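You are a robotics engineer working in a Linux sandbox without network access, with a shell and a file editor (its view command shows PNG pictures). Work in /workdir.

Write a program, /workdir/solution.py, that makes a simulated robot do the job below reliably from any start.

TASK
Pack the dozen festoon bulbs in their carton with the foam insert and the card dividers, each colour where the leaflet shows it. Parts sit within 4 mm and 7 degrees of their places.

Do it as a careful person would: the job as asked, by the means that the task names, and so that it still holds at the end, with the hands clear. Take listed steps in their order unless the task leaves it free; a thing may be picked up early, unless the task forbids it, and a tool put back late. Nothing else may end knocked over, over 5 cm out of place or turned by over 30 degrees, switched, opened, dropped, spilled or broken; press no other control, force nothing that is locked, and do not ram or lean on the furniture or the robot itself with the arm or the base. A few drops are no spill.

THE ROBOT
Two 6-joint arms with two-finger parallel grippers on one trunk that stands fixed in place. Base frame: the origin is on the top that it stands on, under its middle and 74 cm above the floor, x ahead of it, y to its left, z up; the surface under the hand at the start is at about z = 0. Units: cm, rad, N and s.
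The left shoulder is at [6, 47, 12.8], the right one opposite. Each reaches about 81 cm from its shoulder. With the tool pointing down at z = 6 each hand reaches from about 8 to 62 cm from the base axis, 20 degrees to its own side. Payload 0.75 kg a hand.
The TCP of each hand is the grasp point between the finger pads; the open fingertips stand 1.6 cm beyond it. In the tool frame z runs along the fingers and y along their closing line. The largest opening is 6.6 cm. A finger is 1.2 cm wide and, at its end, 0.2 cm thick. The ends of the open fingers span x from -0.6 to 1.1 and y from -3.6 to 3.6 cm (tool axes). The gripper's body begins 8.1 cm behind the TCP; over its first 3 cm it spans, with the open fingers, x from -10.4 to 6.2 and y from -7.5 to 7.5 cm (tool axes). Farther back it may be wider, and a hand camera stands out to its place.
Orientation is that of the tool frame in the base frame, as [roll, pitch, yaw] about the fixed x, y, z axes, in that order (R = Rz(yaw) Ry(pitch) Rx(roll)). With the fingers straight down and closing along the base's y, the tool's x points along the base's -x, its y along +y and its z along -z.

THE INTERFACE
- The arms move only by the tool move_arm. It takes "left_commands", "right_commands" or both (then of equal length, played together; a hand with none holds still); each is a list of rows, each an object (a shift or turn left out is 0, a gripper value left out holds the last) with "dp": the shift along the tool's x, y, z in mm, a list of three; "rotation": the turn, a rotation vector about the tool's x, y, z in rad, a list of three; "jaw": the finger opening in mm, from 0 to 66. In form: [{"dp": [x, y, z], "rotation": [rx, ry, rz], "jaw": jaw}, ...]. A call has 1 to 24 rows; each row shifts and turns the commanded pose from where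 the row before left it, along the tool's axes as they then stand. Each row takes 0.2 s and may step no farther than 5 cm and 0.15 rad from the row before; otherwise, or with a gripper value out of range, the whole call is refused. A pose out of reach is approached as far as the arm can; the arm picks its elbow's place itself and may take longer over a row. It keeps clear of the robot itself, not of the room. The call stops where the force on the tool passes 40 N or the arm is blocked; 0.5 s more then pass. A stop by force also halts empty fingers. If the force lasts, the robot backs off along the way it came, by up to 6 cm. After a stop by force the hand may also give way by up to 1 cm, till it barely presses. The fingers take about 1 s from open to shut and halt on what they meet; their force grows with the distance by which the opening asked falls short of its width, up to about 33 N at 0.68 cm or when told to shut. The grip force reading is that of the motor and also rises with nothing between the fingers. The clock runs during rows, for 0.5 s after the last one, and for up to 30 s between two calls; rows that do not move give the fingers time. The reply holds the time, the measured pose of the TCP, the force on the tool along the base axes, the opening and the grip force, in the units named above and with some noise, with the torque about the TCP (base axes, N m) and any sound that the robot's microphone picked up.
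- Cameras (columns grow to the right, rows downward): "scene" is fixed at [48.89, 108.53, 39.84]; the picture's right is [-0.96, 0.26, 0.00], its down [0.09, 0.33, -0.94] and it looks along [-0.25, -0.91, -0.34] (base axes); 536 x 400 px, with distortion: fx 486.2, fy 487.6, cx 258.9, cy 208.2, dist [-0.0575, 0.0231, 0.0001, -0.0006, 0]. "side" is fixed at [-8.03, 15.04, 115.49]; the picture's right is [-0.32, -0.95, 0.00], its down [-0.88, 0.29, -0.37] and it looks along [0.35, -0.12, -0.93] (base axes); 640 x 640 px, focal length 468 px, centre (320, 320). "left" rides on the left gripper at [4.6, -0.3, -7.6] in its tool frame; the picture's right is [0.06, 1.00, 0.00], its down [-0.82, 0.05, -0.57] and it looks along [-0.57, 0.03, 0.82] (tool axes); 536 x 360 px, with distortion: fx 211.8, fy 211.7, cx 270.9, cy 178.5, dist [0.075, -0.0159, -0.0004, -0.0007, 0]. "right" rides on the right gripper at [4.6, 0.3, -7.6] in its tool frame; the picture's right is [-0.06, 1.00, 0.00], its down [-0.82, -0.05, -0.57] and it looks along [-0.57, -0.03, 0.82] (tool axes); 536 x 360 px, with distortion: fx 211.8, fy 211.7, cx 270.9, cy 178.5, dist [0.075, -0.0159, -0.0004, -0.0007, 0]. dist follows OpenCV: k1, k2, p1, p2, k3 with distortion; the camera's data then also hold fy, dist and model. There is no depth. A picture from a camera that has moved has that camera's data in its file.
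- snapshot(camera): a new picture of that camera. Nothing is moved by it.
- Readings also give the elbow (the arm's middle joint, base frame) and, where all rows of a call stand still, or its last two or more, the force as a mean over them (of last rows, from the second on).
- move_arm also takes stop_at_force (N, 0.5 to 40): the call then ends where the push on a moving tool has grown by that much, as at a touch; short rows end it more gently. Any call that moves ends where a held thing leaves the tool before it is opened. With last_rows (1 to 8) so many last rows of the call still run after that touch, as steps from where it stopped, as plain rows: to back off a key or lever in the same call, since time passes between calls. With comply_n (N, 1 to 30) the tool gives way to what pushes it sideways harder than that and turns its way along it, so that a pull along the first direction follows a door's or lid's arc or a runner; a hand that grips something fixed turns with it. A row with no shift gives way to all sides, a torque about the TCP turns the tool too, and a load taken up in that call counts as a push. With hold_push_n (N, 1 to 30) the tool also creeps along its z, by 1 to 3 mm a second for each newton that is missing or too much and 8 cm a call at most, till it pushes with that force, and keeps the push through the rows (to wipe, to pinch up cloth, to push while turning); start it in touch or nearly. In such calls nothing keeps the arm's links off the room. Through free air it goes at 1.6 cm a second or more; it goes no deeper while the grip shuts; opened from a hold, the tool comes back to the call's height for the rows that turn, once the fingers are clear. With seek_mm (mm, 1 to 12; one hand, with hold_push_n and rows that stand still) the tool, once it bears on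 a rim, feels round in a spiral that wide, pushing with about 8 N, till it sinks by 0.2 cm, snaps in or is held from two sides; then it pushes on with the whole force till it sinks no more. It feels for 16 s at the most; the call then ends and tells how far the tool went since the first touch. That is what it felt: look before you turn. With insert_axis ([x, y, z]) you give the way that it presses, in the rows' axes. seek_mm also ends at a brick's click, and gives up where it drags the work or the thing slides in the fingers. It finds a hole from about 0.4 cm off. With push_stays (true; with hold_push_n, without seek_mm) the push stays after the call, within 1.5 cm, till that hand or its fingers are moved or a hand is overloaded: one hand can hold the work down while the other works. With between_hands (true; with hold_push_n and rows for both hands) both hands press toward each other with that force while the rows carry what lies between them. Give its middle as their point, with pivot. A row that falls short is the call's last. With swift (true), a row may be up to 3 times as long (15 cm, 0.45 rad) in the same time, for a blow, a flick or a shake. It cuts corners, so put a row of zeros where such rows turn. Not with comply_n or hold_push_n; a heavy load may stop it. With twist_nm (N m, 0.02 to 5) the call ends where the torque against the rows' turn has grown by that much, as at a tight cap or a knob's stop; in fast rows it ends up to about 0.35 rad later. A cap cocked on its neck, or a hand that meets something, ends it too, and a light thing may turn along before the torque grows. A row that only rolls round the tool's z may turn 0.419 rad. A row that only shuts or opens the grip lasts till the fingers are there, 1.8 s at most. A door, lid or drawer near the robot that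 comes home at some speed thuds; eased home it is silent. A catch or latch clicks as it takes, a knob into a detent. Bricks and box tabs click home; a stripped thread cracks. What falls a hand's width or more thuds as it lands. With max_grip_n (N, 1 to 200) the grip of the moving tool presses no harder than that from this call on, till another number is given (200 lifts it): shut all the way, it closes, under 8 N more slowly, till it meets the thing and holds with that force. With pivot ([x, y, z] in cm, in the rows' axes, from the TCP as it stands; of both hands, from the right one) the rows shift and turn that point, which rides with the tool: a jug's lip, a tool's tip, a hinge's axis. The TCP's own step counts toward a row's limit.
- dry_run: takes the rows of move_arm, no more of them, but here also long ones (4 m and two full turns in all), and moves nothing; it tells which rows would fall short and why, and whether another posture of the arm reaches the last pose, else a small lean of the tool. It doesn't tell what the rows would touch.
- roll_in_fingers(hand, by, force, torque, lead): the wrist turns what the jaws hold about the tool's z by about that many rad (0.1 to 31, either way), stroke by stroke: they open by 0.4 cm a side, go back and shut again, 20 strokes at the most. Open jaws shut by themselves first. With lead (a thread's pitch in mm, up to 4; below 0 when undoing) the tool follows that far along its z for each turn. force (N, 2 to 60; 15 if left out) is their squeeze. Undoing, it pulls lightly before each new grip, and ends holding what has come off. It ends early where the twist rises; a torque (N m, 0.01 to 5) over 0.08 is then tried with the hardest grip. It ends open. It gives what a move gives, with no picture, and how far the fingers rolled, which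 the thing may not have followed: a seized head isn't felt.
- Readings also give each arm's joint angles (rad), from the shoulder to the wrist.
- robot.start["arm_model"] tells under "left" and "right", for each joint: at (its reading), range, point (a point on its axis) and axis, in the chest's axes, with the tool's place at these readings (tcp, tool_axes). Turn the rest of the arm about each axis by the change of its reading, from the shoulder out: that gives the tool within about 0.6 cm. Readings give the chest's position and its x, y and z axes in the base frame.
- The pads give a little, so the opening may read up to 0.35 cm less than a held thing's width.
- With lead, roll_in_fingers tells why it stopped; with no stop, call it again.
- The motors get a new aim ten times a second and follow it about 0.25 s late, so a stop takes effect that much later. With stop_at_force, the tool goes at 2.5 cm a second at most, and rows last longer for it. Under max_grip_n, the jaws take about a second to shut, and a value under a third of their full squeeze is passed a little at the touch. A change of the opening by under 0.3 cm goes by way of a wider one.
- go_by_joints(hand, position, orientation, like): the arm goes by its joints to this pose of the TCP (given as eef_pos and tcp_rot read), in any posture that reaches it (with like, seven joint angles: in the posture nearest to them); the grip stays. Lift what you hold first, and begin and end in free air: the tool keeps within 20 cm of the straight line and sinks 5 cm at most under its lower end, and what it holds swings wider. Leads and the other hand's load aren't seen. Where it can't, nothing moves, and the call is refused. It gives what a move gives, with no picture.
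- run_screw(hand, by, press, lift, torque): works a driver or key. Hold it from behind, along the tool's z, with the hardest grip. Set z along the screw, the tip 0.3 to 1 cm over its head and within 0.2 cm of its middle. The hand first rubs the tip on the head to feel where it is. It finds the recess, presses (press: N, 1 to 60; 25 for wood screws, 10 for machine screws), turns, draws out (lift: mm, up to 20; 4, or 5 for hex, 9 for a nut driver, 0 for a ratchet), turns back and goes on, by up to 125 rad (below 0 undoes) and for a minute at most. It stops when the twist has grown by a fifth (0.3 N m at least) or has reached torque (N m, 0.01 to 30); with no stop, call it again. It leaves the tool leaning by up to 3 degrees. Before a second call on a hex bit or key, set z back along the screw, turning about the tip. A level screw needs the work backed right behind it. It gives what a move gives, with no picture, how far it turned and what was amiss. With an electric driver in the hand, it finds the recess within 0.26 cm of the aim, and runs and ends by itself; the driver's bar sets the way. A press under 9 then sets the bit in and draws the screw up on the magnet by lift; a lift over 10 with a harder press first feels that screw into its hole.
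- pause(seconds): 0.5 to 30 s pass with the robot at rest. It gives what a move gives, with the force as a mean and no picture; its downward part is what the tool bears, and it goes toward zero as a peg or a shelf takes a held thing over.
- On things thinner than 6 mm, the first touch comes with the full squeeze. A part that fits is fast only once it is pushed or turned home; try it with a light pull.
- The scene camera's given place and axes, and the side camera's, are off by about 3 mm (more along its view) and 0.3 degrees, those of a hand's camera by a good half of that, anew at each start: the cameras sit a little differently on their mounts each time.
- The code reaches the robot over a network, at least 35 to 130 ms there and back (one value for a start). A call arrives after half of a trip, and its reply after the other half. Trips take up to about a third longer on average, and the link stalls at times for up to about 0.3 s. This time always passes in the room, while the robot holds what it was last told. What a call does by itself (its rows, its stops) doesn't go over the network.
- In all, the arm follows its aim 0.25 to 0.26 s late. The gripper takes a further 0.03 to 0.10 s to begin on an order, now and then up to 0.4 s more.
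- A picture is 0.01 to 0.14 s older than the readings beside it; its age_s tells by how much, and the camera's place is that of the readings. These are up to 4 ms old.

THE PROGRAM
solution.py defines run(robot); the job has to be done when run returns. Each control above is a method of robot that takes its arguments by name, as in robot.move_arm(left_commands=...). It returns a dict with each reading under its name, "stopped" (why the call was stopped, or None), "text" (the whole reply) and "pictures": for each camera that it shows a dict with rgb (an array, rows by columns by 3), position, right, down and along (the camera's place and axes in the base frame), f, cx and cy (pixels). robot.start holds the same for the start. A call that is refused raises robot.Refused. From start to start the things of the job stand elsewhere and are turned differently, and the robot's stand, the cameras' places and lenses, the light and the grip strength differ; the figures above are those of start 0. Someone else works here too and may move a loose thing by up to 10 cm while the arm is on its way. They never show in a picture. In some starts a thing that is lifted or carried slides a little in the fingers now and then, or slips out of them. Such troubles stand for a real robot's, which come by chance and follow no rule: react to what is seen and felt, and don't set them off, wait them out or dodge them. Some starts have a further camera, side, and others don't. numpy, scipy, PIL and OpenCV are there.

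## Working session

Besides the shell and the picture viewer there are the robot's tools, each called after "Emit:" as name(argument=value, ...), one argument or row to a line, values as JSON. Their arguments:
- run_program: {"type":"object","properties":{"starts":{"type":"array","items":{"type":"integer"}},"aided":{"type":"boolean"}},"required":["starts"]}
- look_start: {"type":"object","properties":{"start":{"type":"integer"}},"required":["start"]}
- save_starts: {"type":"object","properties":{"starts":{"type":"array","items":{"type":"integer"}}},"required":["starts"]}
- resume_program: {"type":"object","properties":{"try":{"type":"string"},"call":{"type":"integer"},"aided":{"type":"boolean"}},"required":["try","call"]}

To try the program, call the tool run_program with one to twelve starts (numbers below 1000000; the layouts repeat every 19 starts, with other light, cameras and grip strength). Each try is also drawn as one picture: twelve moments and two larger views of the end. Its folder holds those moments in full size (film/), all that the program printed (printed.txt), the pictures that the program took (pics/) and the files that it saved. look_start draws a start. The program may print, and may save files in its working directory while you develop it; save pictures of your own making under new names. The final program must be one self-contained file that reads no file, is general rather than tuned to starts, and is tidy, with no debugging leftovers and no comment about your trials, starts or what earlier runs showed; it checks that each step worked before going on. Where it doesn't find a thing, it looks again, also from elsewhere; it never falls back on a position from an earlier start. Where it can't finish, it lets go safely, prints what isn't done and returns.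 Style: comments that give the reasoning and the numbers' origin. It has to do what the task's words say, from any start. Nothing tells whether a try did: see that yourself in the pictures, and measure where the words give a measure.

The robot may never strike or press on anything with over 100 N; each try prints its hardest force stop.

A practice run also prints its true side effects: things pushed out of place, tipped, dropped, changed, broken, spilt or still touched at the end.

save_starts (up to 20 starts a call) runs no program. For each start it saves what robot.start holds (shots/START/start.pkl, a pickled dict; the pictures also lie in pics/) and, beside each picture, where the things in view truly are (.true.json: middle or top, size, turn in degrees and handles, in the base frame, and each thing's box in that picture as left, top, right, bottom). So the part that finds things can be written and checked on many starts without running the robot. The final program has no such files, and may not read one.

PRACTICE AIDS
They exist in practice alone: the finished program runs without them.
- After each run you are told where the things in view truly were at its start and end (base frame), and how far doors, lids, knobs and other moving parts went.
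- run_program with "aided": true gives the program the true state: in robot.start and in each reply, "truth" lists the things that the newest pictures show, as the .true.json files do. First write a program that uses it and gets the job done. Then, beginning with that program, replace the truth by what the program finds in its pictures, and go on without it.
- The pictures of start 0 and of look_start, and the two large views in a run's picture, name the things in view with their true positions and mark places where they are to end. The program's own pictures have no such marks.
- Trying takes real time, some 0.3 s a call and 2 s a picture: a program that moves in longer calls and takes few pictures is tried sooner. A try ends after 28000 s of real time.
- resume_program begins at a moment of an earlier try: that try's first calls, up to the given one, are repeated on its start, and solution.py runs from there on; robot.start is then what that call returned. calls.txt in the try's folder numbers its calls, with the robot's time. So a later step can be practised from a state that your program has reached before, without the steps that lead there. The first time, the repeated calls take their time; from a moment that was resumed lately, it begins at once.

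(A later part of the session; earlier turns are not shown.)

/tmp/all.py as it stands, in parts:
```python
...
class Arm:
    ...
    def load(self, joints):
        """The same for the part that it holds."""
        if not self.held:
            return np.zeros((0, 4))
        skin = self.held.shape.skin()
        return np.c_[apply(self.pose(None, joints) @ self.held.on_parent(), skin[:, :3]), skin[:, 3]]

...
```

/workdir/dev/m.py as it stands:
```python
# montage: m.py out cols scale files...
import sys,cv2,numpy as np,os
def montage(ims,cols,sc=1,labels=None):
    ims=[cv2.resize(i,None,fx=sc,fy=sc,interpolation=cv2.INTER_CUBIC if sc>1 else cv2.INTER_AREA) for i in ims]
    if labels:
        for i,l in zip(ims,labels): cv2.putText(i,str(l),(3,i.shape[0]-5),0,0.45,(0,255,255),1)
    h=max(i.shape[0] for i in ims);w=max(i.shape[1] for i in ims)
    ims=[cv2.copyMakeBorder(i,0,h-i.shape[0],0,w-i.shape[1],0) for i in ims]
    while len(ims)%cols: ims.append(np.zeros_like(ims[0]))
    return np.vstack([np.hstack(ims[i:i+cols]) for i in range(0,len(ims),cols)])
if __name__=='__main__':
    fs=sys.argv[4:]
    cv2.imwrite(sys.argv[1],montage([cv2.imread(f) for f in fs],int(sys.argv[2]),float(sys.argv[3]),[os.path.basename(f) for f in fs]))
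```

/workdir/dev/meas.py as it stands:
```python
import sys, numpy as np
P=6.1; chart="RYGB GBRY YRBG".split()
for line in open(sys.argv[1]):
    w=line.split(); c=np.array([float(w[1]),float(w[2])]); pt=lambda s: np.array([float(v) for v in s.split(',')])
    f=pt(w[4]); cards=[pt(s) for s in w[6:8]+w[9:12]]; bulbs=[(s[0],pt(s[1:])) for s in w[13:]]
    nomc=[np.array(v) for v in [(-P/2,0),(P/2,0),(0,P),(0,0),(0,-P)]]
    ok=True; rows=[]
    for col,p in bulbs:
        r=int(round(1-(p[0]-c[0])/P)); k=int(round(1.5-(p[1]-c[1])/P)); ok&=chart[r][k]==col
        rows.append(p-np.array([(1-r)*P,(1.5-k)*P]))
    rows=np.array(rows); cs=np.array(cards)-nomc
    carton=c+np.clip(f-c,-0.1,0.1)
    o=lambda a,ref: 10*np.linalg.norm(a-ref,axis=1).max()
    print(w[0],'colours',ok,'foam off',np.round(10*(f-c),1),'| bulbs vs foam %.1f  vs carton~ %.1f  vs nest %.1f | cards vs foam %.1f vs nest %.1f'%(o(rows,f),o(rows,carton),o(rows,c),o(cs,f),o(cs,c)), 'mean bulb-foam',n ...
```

```bash
cd /workdir; cat > dev/end039.txt <<'E'
270 36 -2 F 36.1,-1.9 L 33.1,-1.9 39.1,-1.9 S 36.1,4.2 36.1,-1.9 36.1,-8.0 B R42.1,7.3 Y30.0,7.2 G36.0,7.2 B36.1,1.0 G30.0,-11.2 B30.1,-5.1 R36.2,-5.0 Y36.2,-11.0 Y42.2,1.2 R29.9,1.1
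271 36 -2 F 36.1,-1.8 L 33.1,-1.8 39.2,-1.9 S 36.2,4.3 36.2,-1.8 36.2,-7.9 B R36.1,-5.0 Y42.2,1.1 G29.9,-11.0 B42.2,-11.2 G36.1,7.2 B30.0,-4.9 R30.2,1.3 Y30.1,7.3 Y36.0,-11.1 R42.2,7.2
272 36 3 F 36.0,3.0 L 32.9,3.1 39.0,3.1 S 36.0,9.2 36.0,3.1 36.0,-3.0 B R29.9,6.1 Y35.9,-6.2 G29.9,-6.3 B42.0,-6.1 G36.0,12.2 B29.9,-0.2 R42.1,12.2 Y29.9,12.1 Y42.1,6.0 R35.9,-0.2
274 36 -7 F 36.1,-6.9 L 33.1,-6.8 39.2,-6.8 S 36.1,-0.7 36.1,-6.8 36.1,-12.9 B R30.1,-3.8 Y36.2,-16.0 G30.1,-16.1 B36.1,-3.9 G36.2,2.4 B30.1,-10.0 R42.3,2.3 Y30.1,2.3 Y42.2,-3.7 R36.2,-9.9
275 36 -2 F 36.0,-2.0 L 32.9,-2.0 39.0,-2.0 S 36.0,4.1 36.0,-2.0 36.0,-8.1 B R29.9,1.0 Y35.9,-11.0 G36.1,7.2 B35.9,1.0 G42.0,-5.1 B29.9,-5.0 R42.1,7.1 Y29.8,7.2 Y42.0,1.0 R36.0,-5.2
276 36 -2 F 36.0,-1.9 L 33.0,-1.9 39.1,-1.9 S 36.1,4.2 36.1,-1.9 36.1,-8.0 B R35.9,-4.9 Y36.0,-11.0 G42.1,-4.9 B29.9,-5.0 G35.9,7.2 B36.0,1.1 R42.0,7.3 Y42.0,1.2 Y30.0,7.3 R30.0,1.1
277 31 3 F 31.0,3.1 L 28.0,3.2 34.1,3.2 S 31.0,9.3 31.0,3.2 31.1,-2.9 B R25.0,6.1 Y24.9,12.2 G25.1,-6.0 B30.9,6.1 G30.9,12.2 B37.0,-6.1 R31.0,0.1 Y31.0,-5.9 Y37.0,6.1 R37.1,12.4
278 36 3 F 36.0,3.1 L 33.0,3.1 39.1,3.1 S 36.0,9.2 36.0,3.1 36.1,-3.0 B R36.1,0.0 Y36.1,-6.1 G42.2,0.1 B42.2,-6.0 G36.0,12.1 B36.1,6.1 R30.0,6.0 Y29.8,12.1 Y42.1,6.3 R42.1,12.4
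279 36 -2 F 36.0,-2.0 L 32.9,-1.9 39.0,-2.0 S 36.0,4.1 36.0,-1.9 36.0,-8.1 B R42.1,7.1 Y29.9,7.1 G29.8,-11.3 B30.0,-5.0 G36.1,7.2 B42.0,-11.1 R35.9,-5.1 Y36.0,-11.0 Y42.1,1.1 R29.8,1.0
280 36 -2 F 36.0,-1.9 L 33.0,-1.9 39.1,-1.9 S 36.0,4.2 36.0,-1.9 36.1,-8.0 B R42.0,7.2 Y42.1,1.0 G29.9,-11.0 B30.0,-5.1 G42.0,-5.1 B36.0,1.0 R29.8,1.1 Y36.1,-11.0 Y29.9,7.3 R35.9,-5.0
281 36 -7 F 36.1,-6.8 L 33.1,-6.8 39.2,-6.9 S 36.2,-0.8 36.2,-6.9 36.2,-13.0 B R30.0,-3.9 Y30.1,2.3 G42.1,-9.9 B36.1,-3.8 G30.1,-15.9 B42.0,-16.0 R36.0,-9.9 Y42.2,-3.8 Y35.9,-15.9 R42.2,2.3
292 36 -2 F 36.0,-2.0 L 33.0,-2.0 39.1,-1.8 S 36.1,4.3 36.1,-1.9 36.1,-7.9 B R30.0,0.9 Y42.1,1.2 G42.1,-4.9 B42.1,-11.0 G35.9,7.2 B35.9,1.0 R36.0,-5.1 Y30.0,7.2 Y36.0,-11.1 R42.2,7.3
E
python dev/meas.py dev/end039.txt
F=""; for s in 270 271 272 274 275 276 277 278 279 280 281 292; do F="$F $(ls runs/039_start$s/pics/*_right.png | sort -V | tail -2 | head -1)"; done; python dev/m.py v/a.png 3 1 $F
F=""; for s in 270 271 272 274 275 276 277 278 279 280 281 292; do F="$F $(ls runs/039_start$s/pics/*_right.png | sort -V | tail -4 | head -1)"; done; python dev/m.py v/b.png 3 1 $F
grep -n -i -E "stopped|blocked|thud|left the tool" runs/039_start*/calls.txt | cut -c1-260 | head -20
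```

```text
270 colours True foam off [1. 1.] | bulbs vs foam 1.8  vs carton~ 1.8  vs nest 2.5 | cards vs foam 0.5 vs nest 1.8 mean bulb-foam [ 0.  -0.5]
271 colours True foam off [1. 2.] | bulbs vs foam 2.5  vs carton~ 2.5  vs nest 3.9 | cards vs foam 1.1 vs nest 2.8 mean bulb-foam [ 0.1 -1.1]
272 colours True foam off [0. 0.] | bulbs vs foam 1.8  vs carton~ 1.8  vs nest 1.8 | cards vs foam 1.1 vs nest 1.1 mean bulb-foam [-0.3 -0.4]
274 colours True foam off [1. 1.] | bulbs vs foam 1.8  vs carton~ 1.8  vs nest 3.2 | cards vs foam 1.1 vs nest 2.5 mean bulb-foam [0.8 0.4]
275 colours True foam off [0. 0.] | bulbs vs foam 1.8  vs carton~ 1.8  vs nest 1.8 | cards vs foam 0.5 vs nest 0.5 mean bulb-foam [-0.4 -0.1]
276 colours True foam off [0. 1.] | bulbs vs foam 1.1  vs carton~ 1.1  vs nest 1.8 | cards vs foam 1.0 vs nest 1.4 mean bulb-foam [-0.2  0.1]
277 colours True foam off [0. 1.] | bulbs vs foam 2.1  vs carton~ 2.1  vs nest 2.5 | cards vs foam 1.4 vs nest 2.2 mean bulb-foam [-0.1  0.1]
278 colours True foam off [0. 1.] | bulbs vs foam 1.8  vs carton~ 1.8  vs nest 2.5 | cards vs foam 1.0 vs nest 1.4 mean bulb-foam [ 0.5 -0.2]
279 colours True foam off [0. 0.] | bulbs vs foam 1.8  vs carton~ 1.8  vs nest 1.8 | cards vs foam 1.1 vs nest 1.1 mean bulb-foam [-0.2  0. ]
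280 colours True foam off [0. 1.] | bulbs vs foam 1.8  vs carton~ 1.8  vs nest 1.8 | cards vs foam 1.0 vs nest 1.4 mean bulb-foam [-0.2 -0.6]
281 colours True foam off [1. 2.] | bulbs vs foam 2.1  vs carton~ 2.5  vs nest 3.2 | cards vs foam 1.4 vs nest 2.5 mean bulb-foam [-0.4 -0.4]
292 colours True foam off [0. 0.] | bulbs vs foam 1.8  vs carton~ 1.8  vs nest 1.8 | cards vs foam 2.2 vs nest 2.2 mean bulb-foam [0.1 0.5]
```

View /workdir/v/a.png

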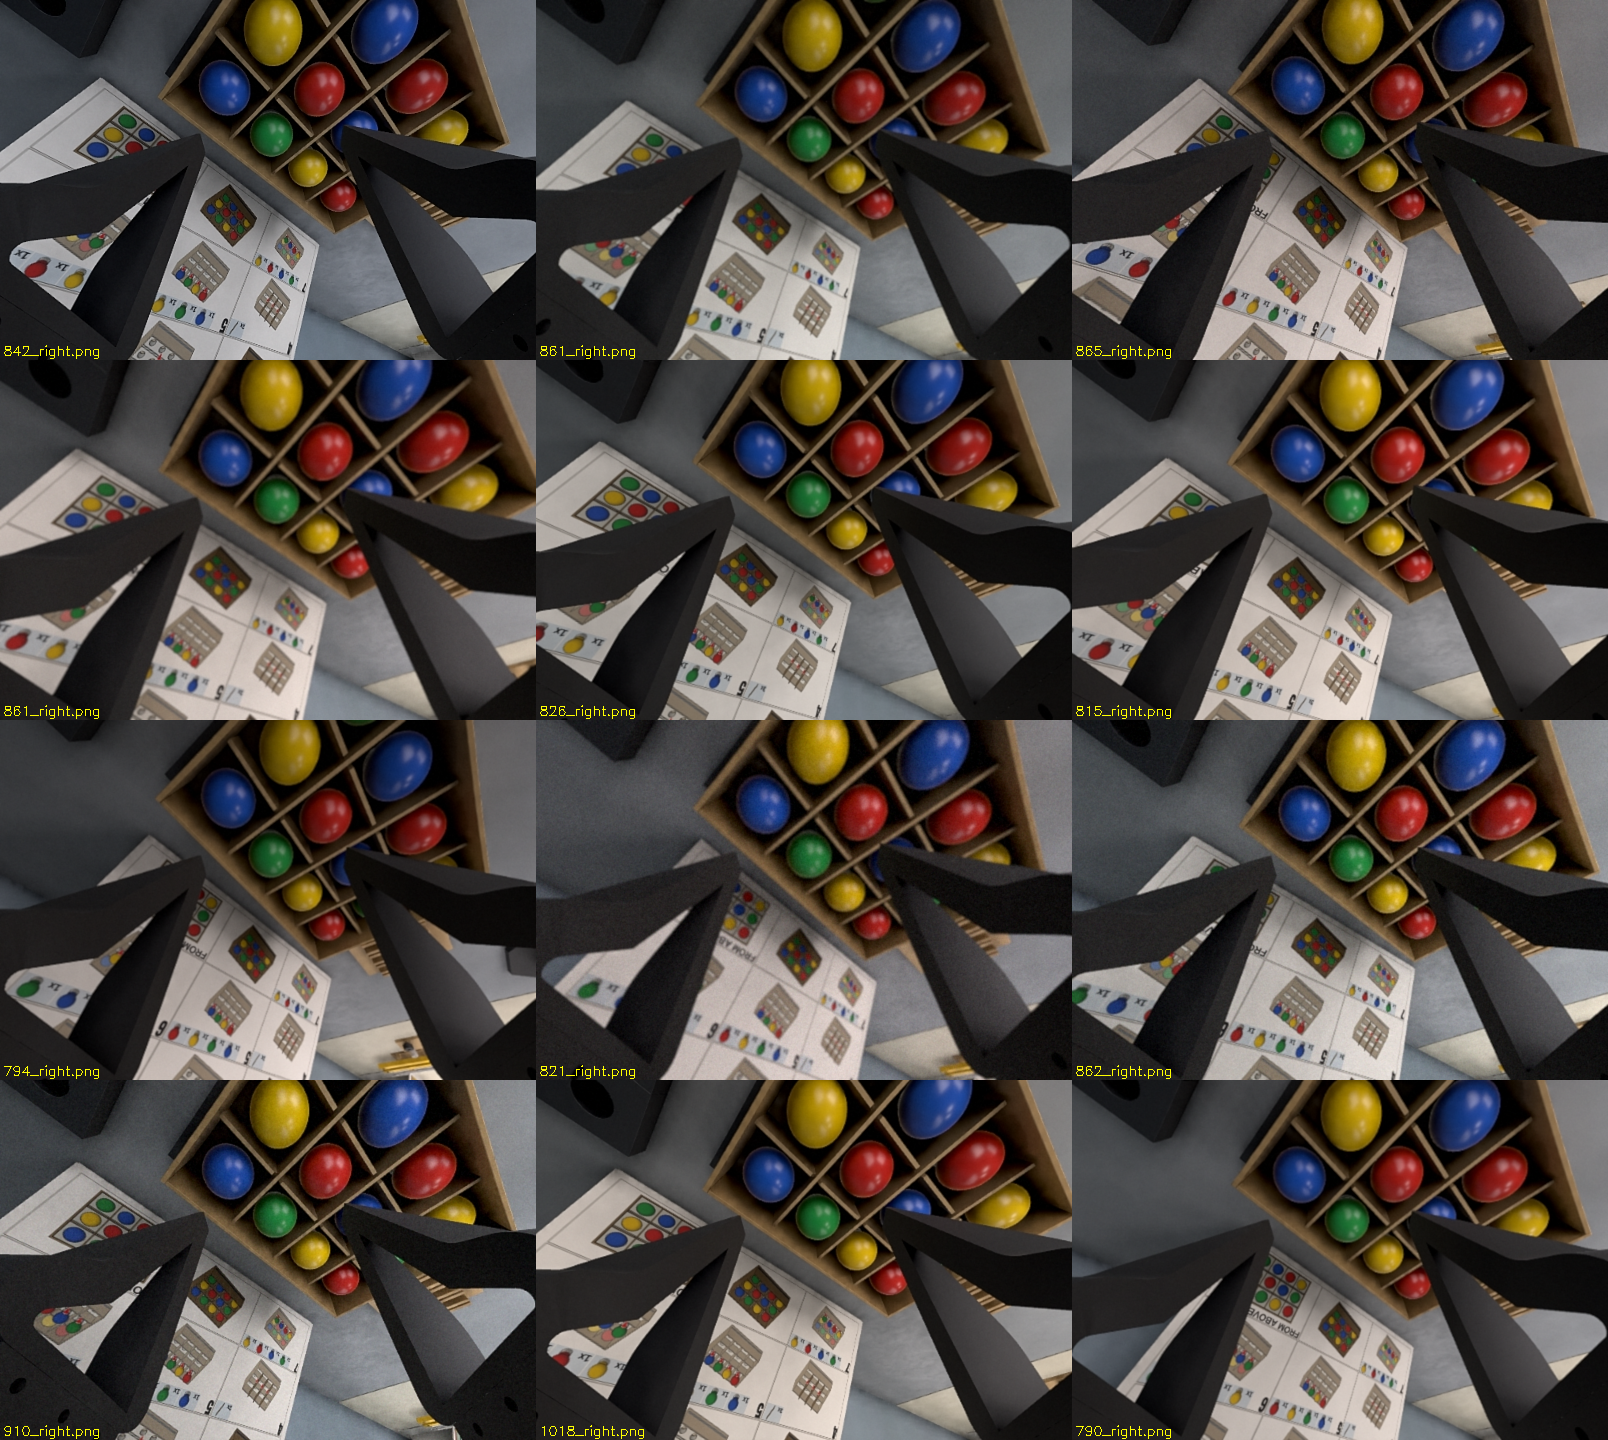

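View /workdir/v/b.png

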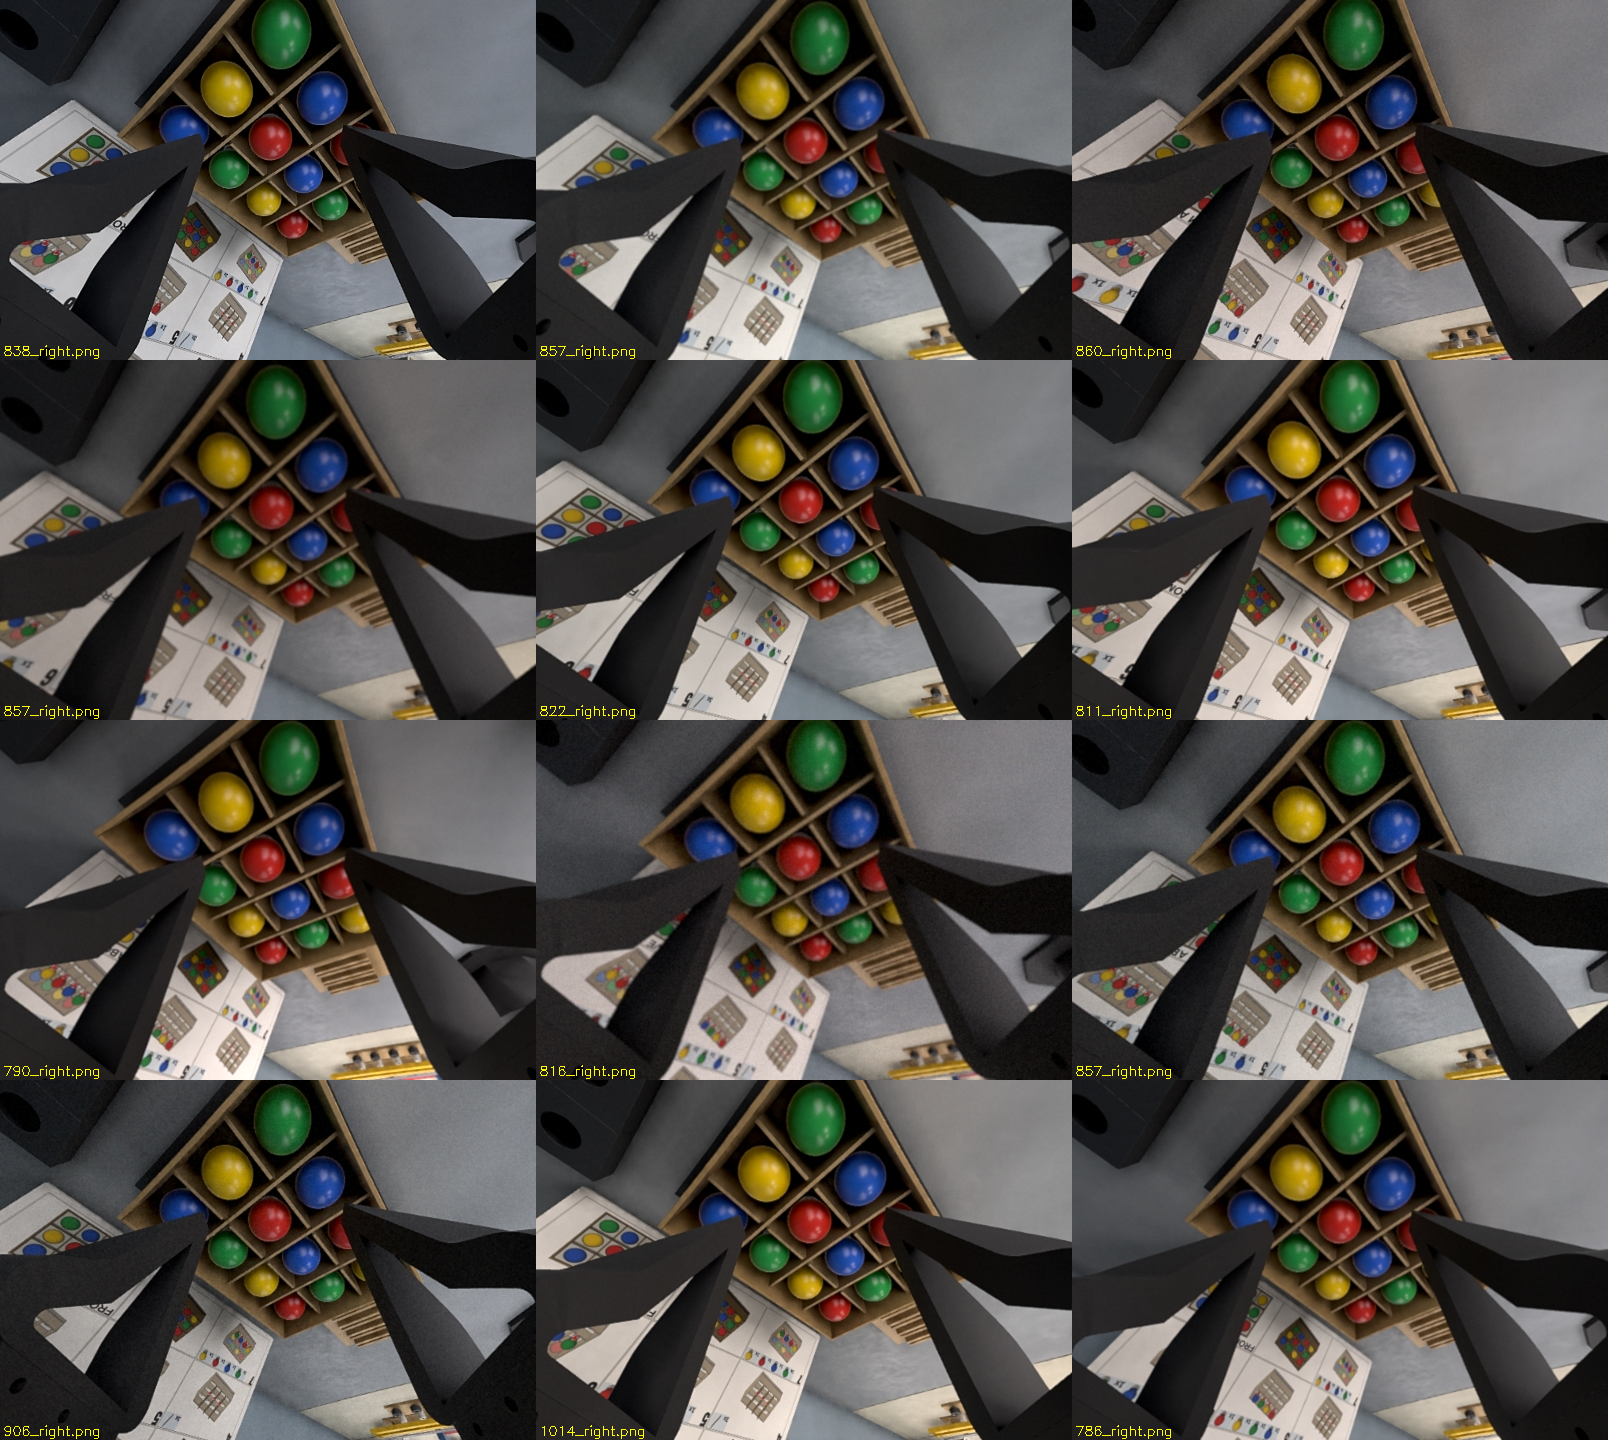

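```bash
cd /workdir; head -5 runs/039_start281/calls.txt | cut -c1-300; grep -c . runs/039_start281/calls.txt; for s in 270 271 272 274 275 276 277 278 279 280 281 292; do echo $s; cut -d' ' -f2- runs/039_start$s/calls.txt | sed -E 's/[-0-9.]+//g' | sort | uniq -c | sort -rn | cut -c1-200 | tail -n +1 | head -8; done | head -80; cat dev/t73.py
```

```text
1 8.3 s move_arm
2 12.8 s move_arm
3 12.9 s snapshot
4 13.1 s snapshot
5 13.1 s snapshot
960
270
    530  s move_arm
    254  s snapshot
      7  s dry_run
271
    543  s move_arm
    261  s snapshot
      5  s dry_run
272
    525  s move_arm
    261  s snapshot
     28  s dry_run
274
    542  s move_arm
    264  s snapshot
      1  s dry_run
275
    519  s move_arm
    252  s snapshot
      4  s dry_run
276
    511  s move_arm
    246  s snapshot
      7  s dry_run
277
    489  s move_arm
    247  s snapshot
      8  s dry_run
278
    521  s move_arm
    249  s snapshot
      1  s dry_run
279
    542  s move_arm
    261  s snapshot
      7  s dry_run
280
    586  s move_arm
    262  s snapshot
      9  s dry_run
281
    646  s move_arm
    286  s snapshot
     28  s dry_run
292
    481  s move_arm
    247  s snapshot
     11  s dry_run
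exec(open('/workdir/dev/lib1.py').read())
import json,os
J=Job(Fake(0));a=J.right
CY=[3,3,3,-2,-2,-2,3,-2,-7,-2,-2,3,3,-2,-2,-7,None,-2,-2];CY[16]=round(origin(16)[1]+3);print(CY[16])
def g(q,L): b=a.balls(q)[:5];return (b[:,1]-b[:,3]).min()-(CY[L]-61.5)
rows=[]
for d in sorted(glob.glob('/workdir/runs/*_start*')):
    try: L=int(d.split('start')[-1].split('_')[0])%19
    except: continue
    run=d.split('/')[-1]
    if os.path.exists(d+'/rec.pkl'):
        try:
          for r in pickle.load(open(d+'/rec.pkl','rb')):
            r=r[2]
            if 'right_eef_pos' in r:
                a.read(r);x=g(a.joints,L)
                if x<3: rows.append((run,L,*a.joints[:2],x,norm(a.force),'upper' in str(r.get('stopped'))))
        except Exception as e: print(run,repr(e)[:50])
    else:
        for f in glob.glob(d+'/pics/*_right.json'):
            p=json.load(open(f));T=frame(p['position'],Rotation.from_matrix(np.array([p[k] for k in('right','down','along')]).T).as_matrix());q=a.inverse(T@inv(a.mount));x=g(q,L)
            if x<3: rows.append((run,L,*q[:2],x,-1,False))
pickle.dump(rows,open('/tmp/wall.pkl','wb'))
f=lambda r:'%s L%d q %.2f %.2f gap %.2f F%.0f %s'%r
print('007_13',g(np.array([1.267,-.564,2,0,1,0]),13),' 273',g(np.array([.52,-.784,2,0,1,0]),7))
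for r in rows:
    if r[-1]: print(f(r))
for lo in np.arange(-.2,2.2,.2):
    s=sorted((r for r in rows if lo<=r[2]<lo+.2),key=lambda r:r[4]);seen=set();o=[]
    for r in s:
        if r[0] not in seen: seen.add(r[0]);o.append(f(r)[:-6])
    print('%.1f'%lo,' | '.join(o[:4]))
```

View /workdir/runs/039_start281/film.png

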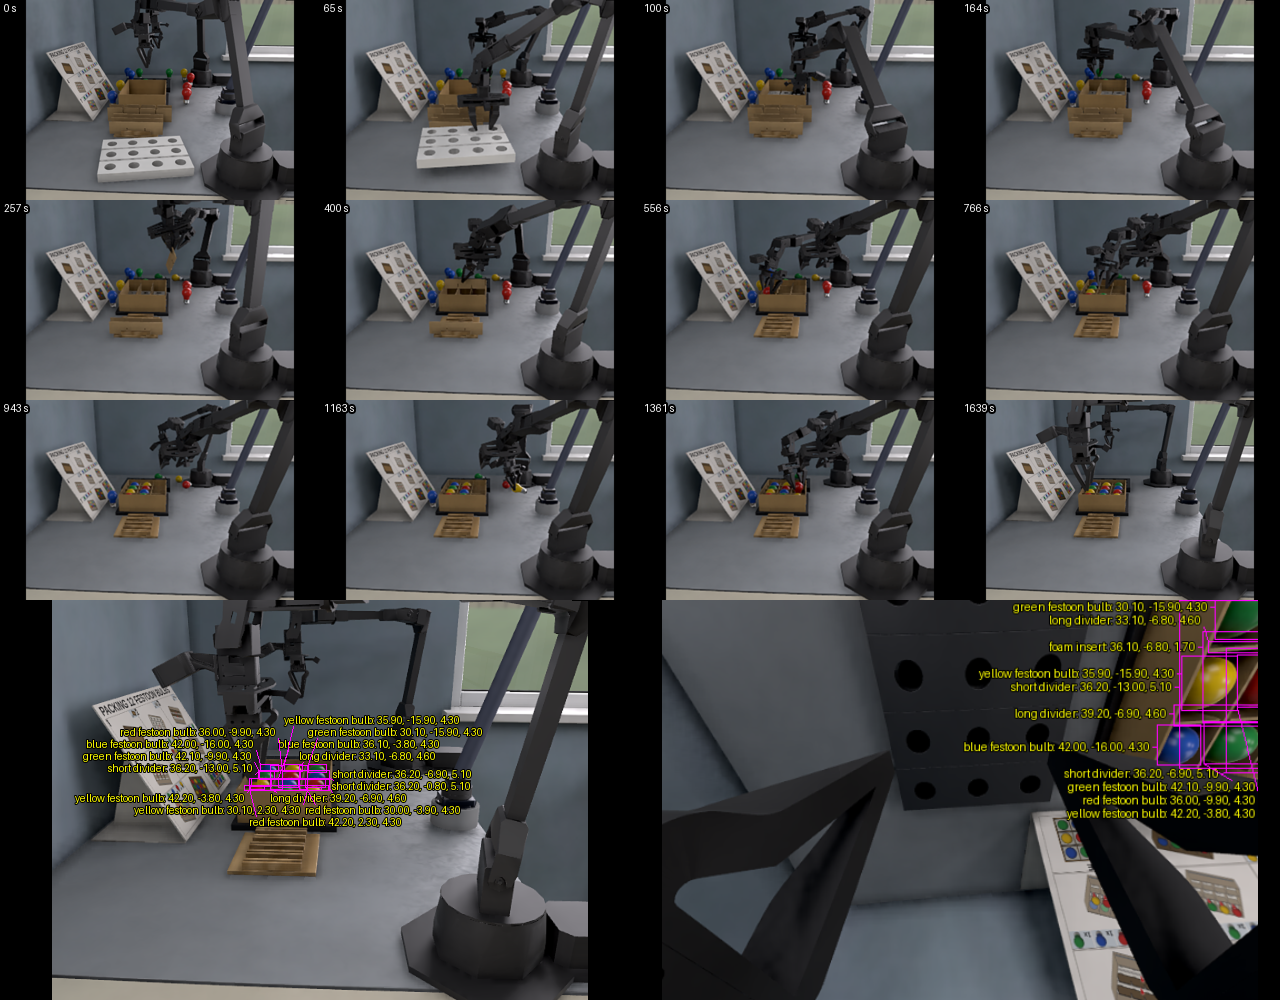

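```bash
cd /workdir; cat runs/039_start281/printed.txt; python - <<'E'
import glob,json,re,os
fs=sorted(glob.glob('runs/039_start281/pics/*.json'),key=lambda f:int(os.path.basename(f).split('_')[0]))
o=[]
for f in fs:
    n=os.path.basename(f)[:-5]
    if 'right' in n:
        p=json.load(open(f)); o.append('%s(%d,%d,%d)'%(n.split('_')[0],*p['position']))
    elif 'left' not in n: o.append(n)
print(' '.join(o))
E
```

```text
Trying again: the right arm was stopped: stopped in row 8 (right hand): the held thing left the tool; the commanded pose is now the measured one.
Trying again: the yellow bulb is not between the fingers.
The carton is packed.
000_scene 000_side 000(26,-17,33) 004_side 005_scene 007(21,-36,27) 010(46,-28,27) 012(43,-22,28) 013_side 014_scene 038(27,-35,23) 041(27,-35,23) 056(27,-35,23) 071(27,-35,23) 081(27,-35,23) 103(16,-25,28) 113(16,-25,28) 121(16,-25,28) 128(16,-25,28) 150(16,-25,28) 161(16,-25,28) 167(16,-25,28) 174(16,-25,28) 197(16,-25,28) 199(31,-18,26) 203(31,-13,20) 205(31,-12,18) 209(31,-12,18) 214(28,-13,19) 221(28,-11,16) 235(27,-11,11) 242(28,-11,20) 266(16,-25,27) 268(31,-17,28) 271(31,-13,21) 274(31,-11,19) 279(31,-11,19) 283(27,-7,19) 290(27,-5,16) 304(27,-5,11) 311(28,-5,20) 333(27,-35,23) 340(27,-35,23) 352(26,-35,23) 359(26,-35,23) 361(26,-35,23) 364(15,-37,29) 367(47,-36,29) 370(7,-23,29) 372(24,-47,29) 377(13,-17,21) 380(13,-15,15) 383(13,-14,12) 385(14,-13,12) 389(36,-1,22) 392(36,-1,15) 404(36,-1,13) 411(36,-1,21) 414(55,-39,21) 418(58,-39,15) 421(59,-39,12) 424(59,-39,12) 429(36,-7,22) 432(36,-7,16) 437(36,-7,14) 445(36,-7,21) 448(33,-50,21) 451(35,-50,15) 453(36,-50,12) 455(36,-50,11) 461(36,-13,22) 464(36,-13,15) 473(36,-13,13) 480(36,-13,21) 483(40,-51,21) 487(43,-52,15) 489(44,-52,12) 492(44,-52,12) 497(36,-10,22) 500(36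,-10,15) 507(36,-10,13) 514(36,-10,22) 518(28,-29,21) 521(29,-28,15) 523(30,-27,12) 525(31,-27,12) 529(30,-1,23) 532(29,-1,15) 542(29,-1,14) 550(29,-1,21) 553(37,-43,21) 556(39,-43,15) 558(40,-43,12) 560(40,-43,12) 565(30,-7,22) 568(30,-7,15) 580(30,-7,14) 587(30,-7,21) 589(11,-27,21) 592(12,-25,15) 595(12,-24,12) 598(12,-24,12) 602(30,-13,22) 605(30,-13,15) 616(30,-13,14) 623(30,-13,21) 625(51,-30,21) 628(51,-28,15) 630(50,-27,12) 632(50,-27,12) 637(30,-10,22) 641(30,-9,15) 647(30,-9,14) 654(30,-10,21) 657(24,-53,20) 660(22,-52,14) 662(20,-52,11) 664(20,-52,11) 674(20,-52,24) 686(22,-38,18) 690(20,-42,13) 693(18,-44,10) 702(20,-44,24) 724(32,-37,11) 727(28,-40,7) 729(26,-41,5) 733(26,-42,5) 742(3,-9,7) 752(12,-23,6) 767(9,-12,20) 771(8,-13,14) 774(8,-12,11) 776(8,-12,11) 783(3,-13,5) 795(11,-22,21) 799(11,-20,15) 801(12,-18,12) 803(12,-18,12) 807(33,-2,22) 810(33,-2,15) 819(33,-2,14) 826(33,-2,21) 831(17,-25,18) 834(16,-29,13) 836(15,-32,10) 838(15,-32,10) 845(14,-1,11) 855(14,-14,14) 866(11,-19,21) 869(12,-17,15) 871(12,-15,12) 873(12,-15,12) 878(33,-8,22) 882(33,-8,15) 888(33,-8,14) 895(33,-8,21) 898(42,-6,22) 901(43,-4,16) 903(43,-3,12) 905(43,-3,12) 909(25,-14,23) 912(25,-14,16) 921(25,-14,14) 929(25,-14,22) 932(40,-54,18) 935(36,-54,13) 939(33,-53,10) 943(33,-53,11) 951(20,-3,11) 963(17,-19,21) 966(16,-17,15) 968(16,-16,12) 970(16,-16,11) 975(34,-10,22) 978(34,-10,15) 989(34,-10,14) 996(34,-10,22) 1000(19,-24,19) 1014(28,-16,25) 1016(29,-4,25) 1018(34,-16,25) 1020(33,-6,24)
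```

```bash
cd /workdir; F=""; for n in 657 660 664 674 686 693 702 724 727 733 742 752; do F="$F runs/039_start281/pics/${n}_right.png"; done; python dev/m.py v/a.png 3 0.9 $F; grep -n "def " src/*.py | sed -n 1,200p | cut -c1-120 | grep -i -E "bulb|fetch|pick|relay|grasp|grip|take"
```

```text
src/40_arm.py:337:    def grips(self, part):
src/50_scene.py:55:    def picture(self, name, taken=None):
src/50_scene.py:232:    def bulbs(self):
src/50_scene.py:235:    def loose_bulbs(self):
src/50_scene.py:241:    def neck_match(self, view, bulb, ups):
src/50_scene.py:257:    def likeliest_axis(self, views, bulb, tilts=np.arange(0.15, 2, 0.15)):
src/50_scene.py:267:    def spot_bulbs(self, view):
src/60_hands.py:10:def grip_at(point, axes, reach):
src/60_hands.py:52:    def take(self, arm, part, grip, opening, depth, doubts):
src/70_job.py:18:def card_grip(top, lean):
src/70_job.py:27:def globe_grip(centre, heading, lean, roll):
src/70_job.py:93:    def choose(self, arm, part, grips, goals, opening):
src/70_job.py:176:    def take_card(self, index):
src/70_job.py:276:    def bulb_grips(self, arm, bulb, tilts, hold):
src/70_job.py:294:    def permitted(self, arm, bulb, pose, hold):
src/70_job.py:317:    def turned_for_cell(self, arm, grip, cell, margin=1.0):
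src/70_job.py:332:    def turned_for_table(self, arm, bulb, grip, tilt):
src/70_job.py:352:    def take_bulb(self, bulbs, cell=None):
src/70_job.py:360:        def plans(arm, bulbs, tilts, hold=SNUG):
src/70_job.py:404:    def check_bulb(self, bulb, cell):
src/70_job.py:418:    def pack_bulb(self, colours, cell):
src/70_job.py:476:        def place(bulb):
src/70_job.py:479:        def hole(bulb):
src/70_job.py:502:    def straighten(self, bulb, offset):
```

View /workdir/v/a.png

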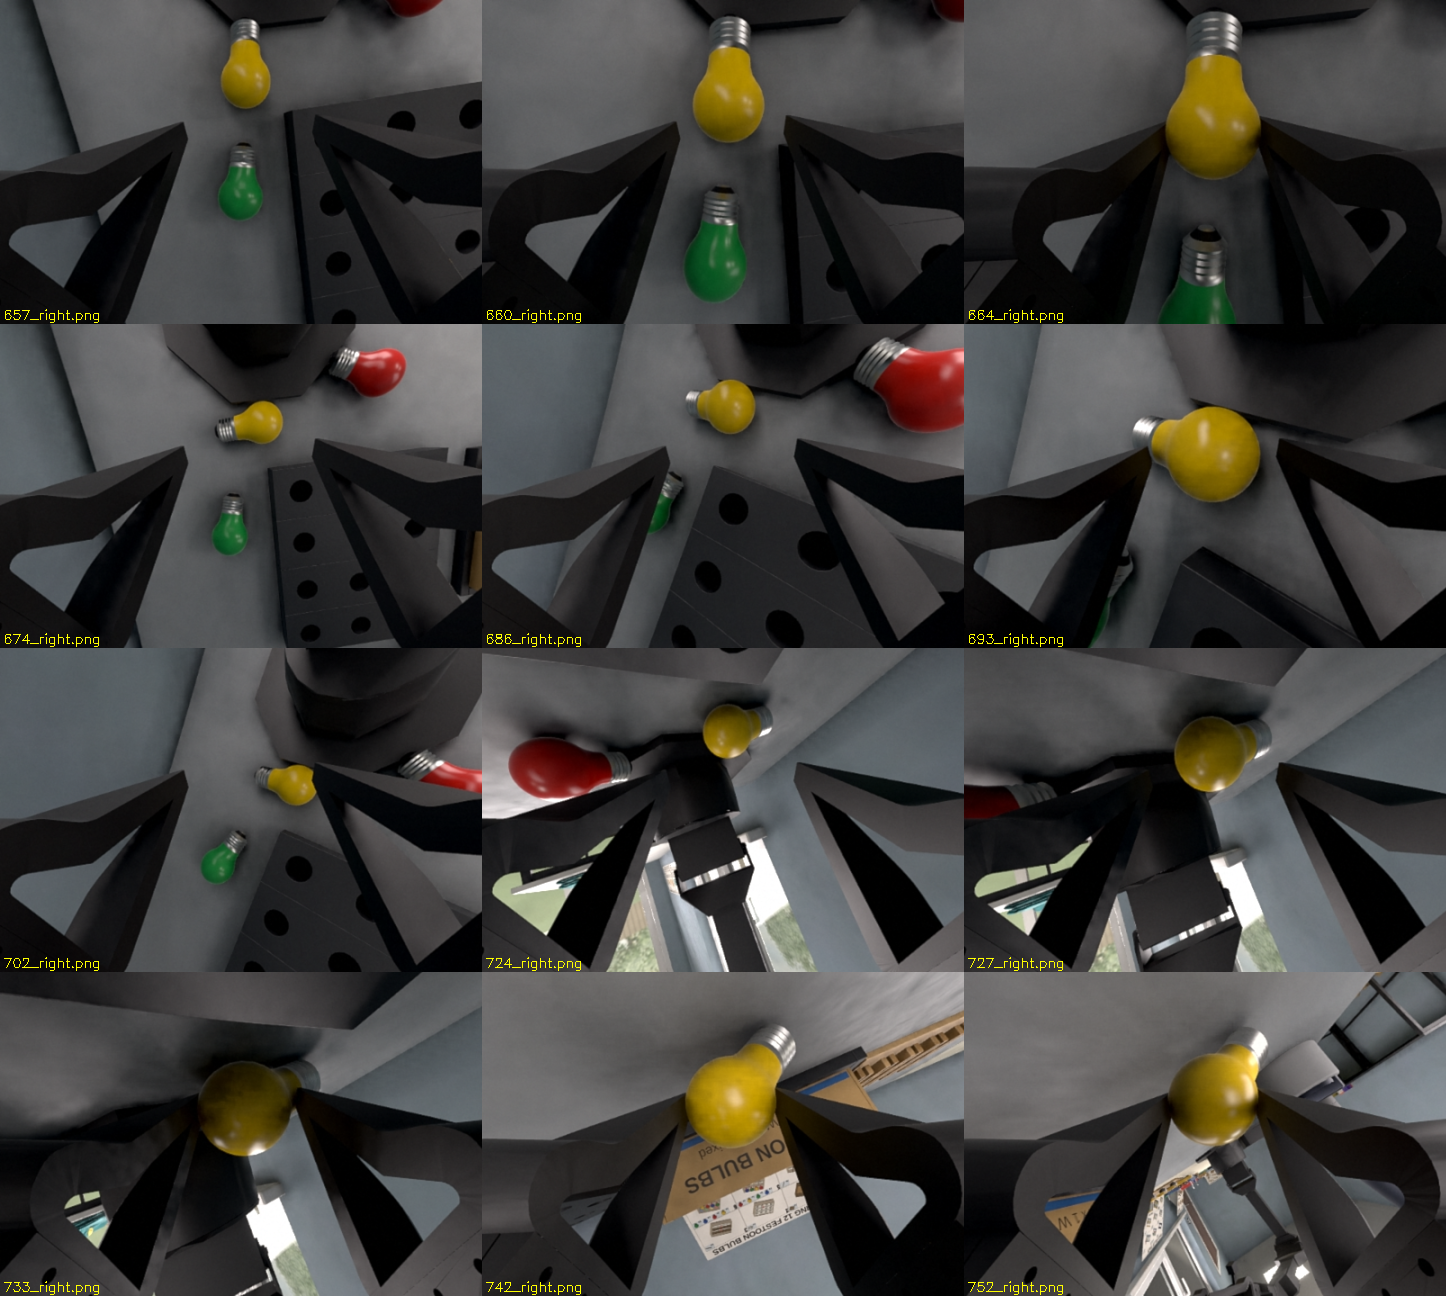

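```bash
cd /workdir; cmp solution.py runs/039_start292/solution.py && echo same; grep -n -E "^(import|from) |open\(|imread|imwrite|pickle|truth|np\.load|np\.save" solution.py; grep -n "print(" solution.py; F=""; for d in runs/038_start*; do f=$(ls $d/pics/*_right.png 2>/dev/null | sort -V | tail -4); [ -n "$f" ] && F="$F $(echo "$f" | sed -n '1p;3p')"; done; python dev/m.py v/a.png 6 0.5 $F
```

```text
same
3:import bisect
4:import contextlib
5:import functools
6:import itertools
7:from collections import Counter, namedtuple
9:import cv2
10:import numpy as np
11:from scipy.sparse.csgraph import dijkstra
12:from scipy.spatial.distance import cdist
13:from scipy.spatial.transform import Rotation
1525:                print(f"Trying again: {trouble}.")
1936:            print(f"Looking again: {trouble}.")
2081:        print("Nothing is packed.")
2083:        print(f"Not packed: {', '.join(undone)}.")
2087:        print("The carton is packed." if upright else "Not all bulbs are seen to stand upright in their cells.")
2089:        print("The hands could not be taken clear.")
```

View /workdir/v/a.png

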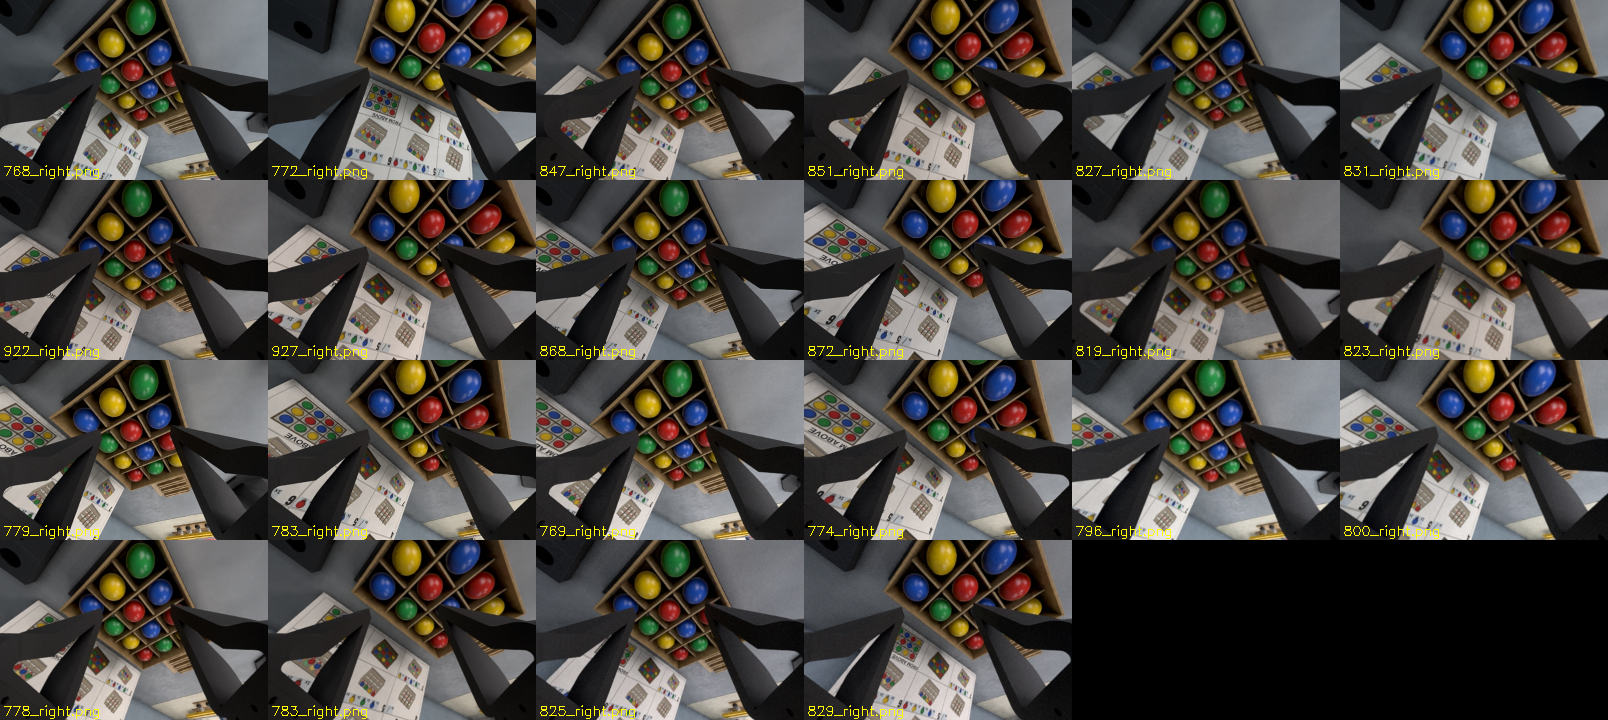

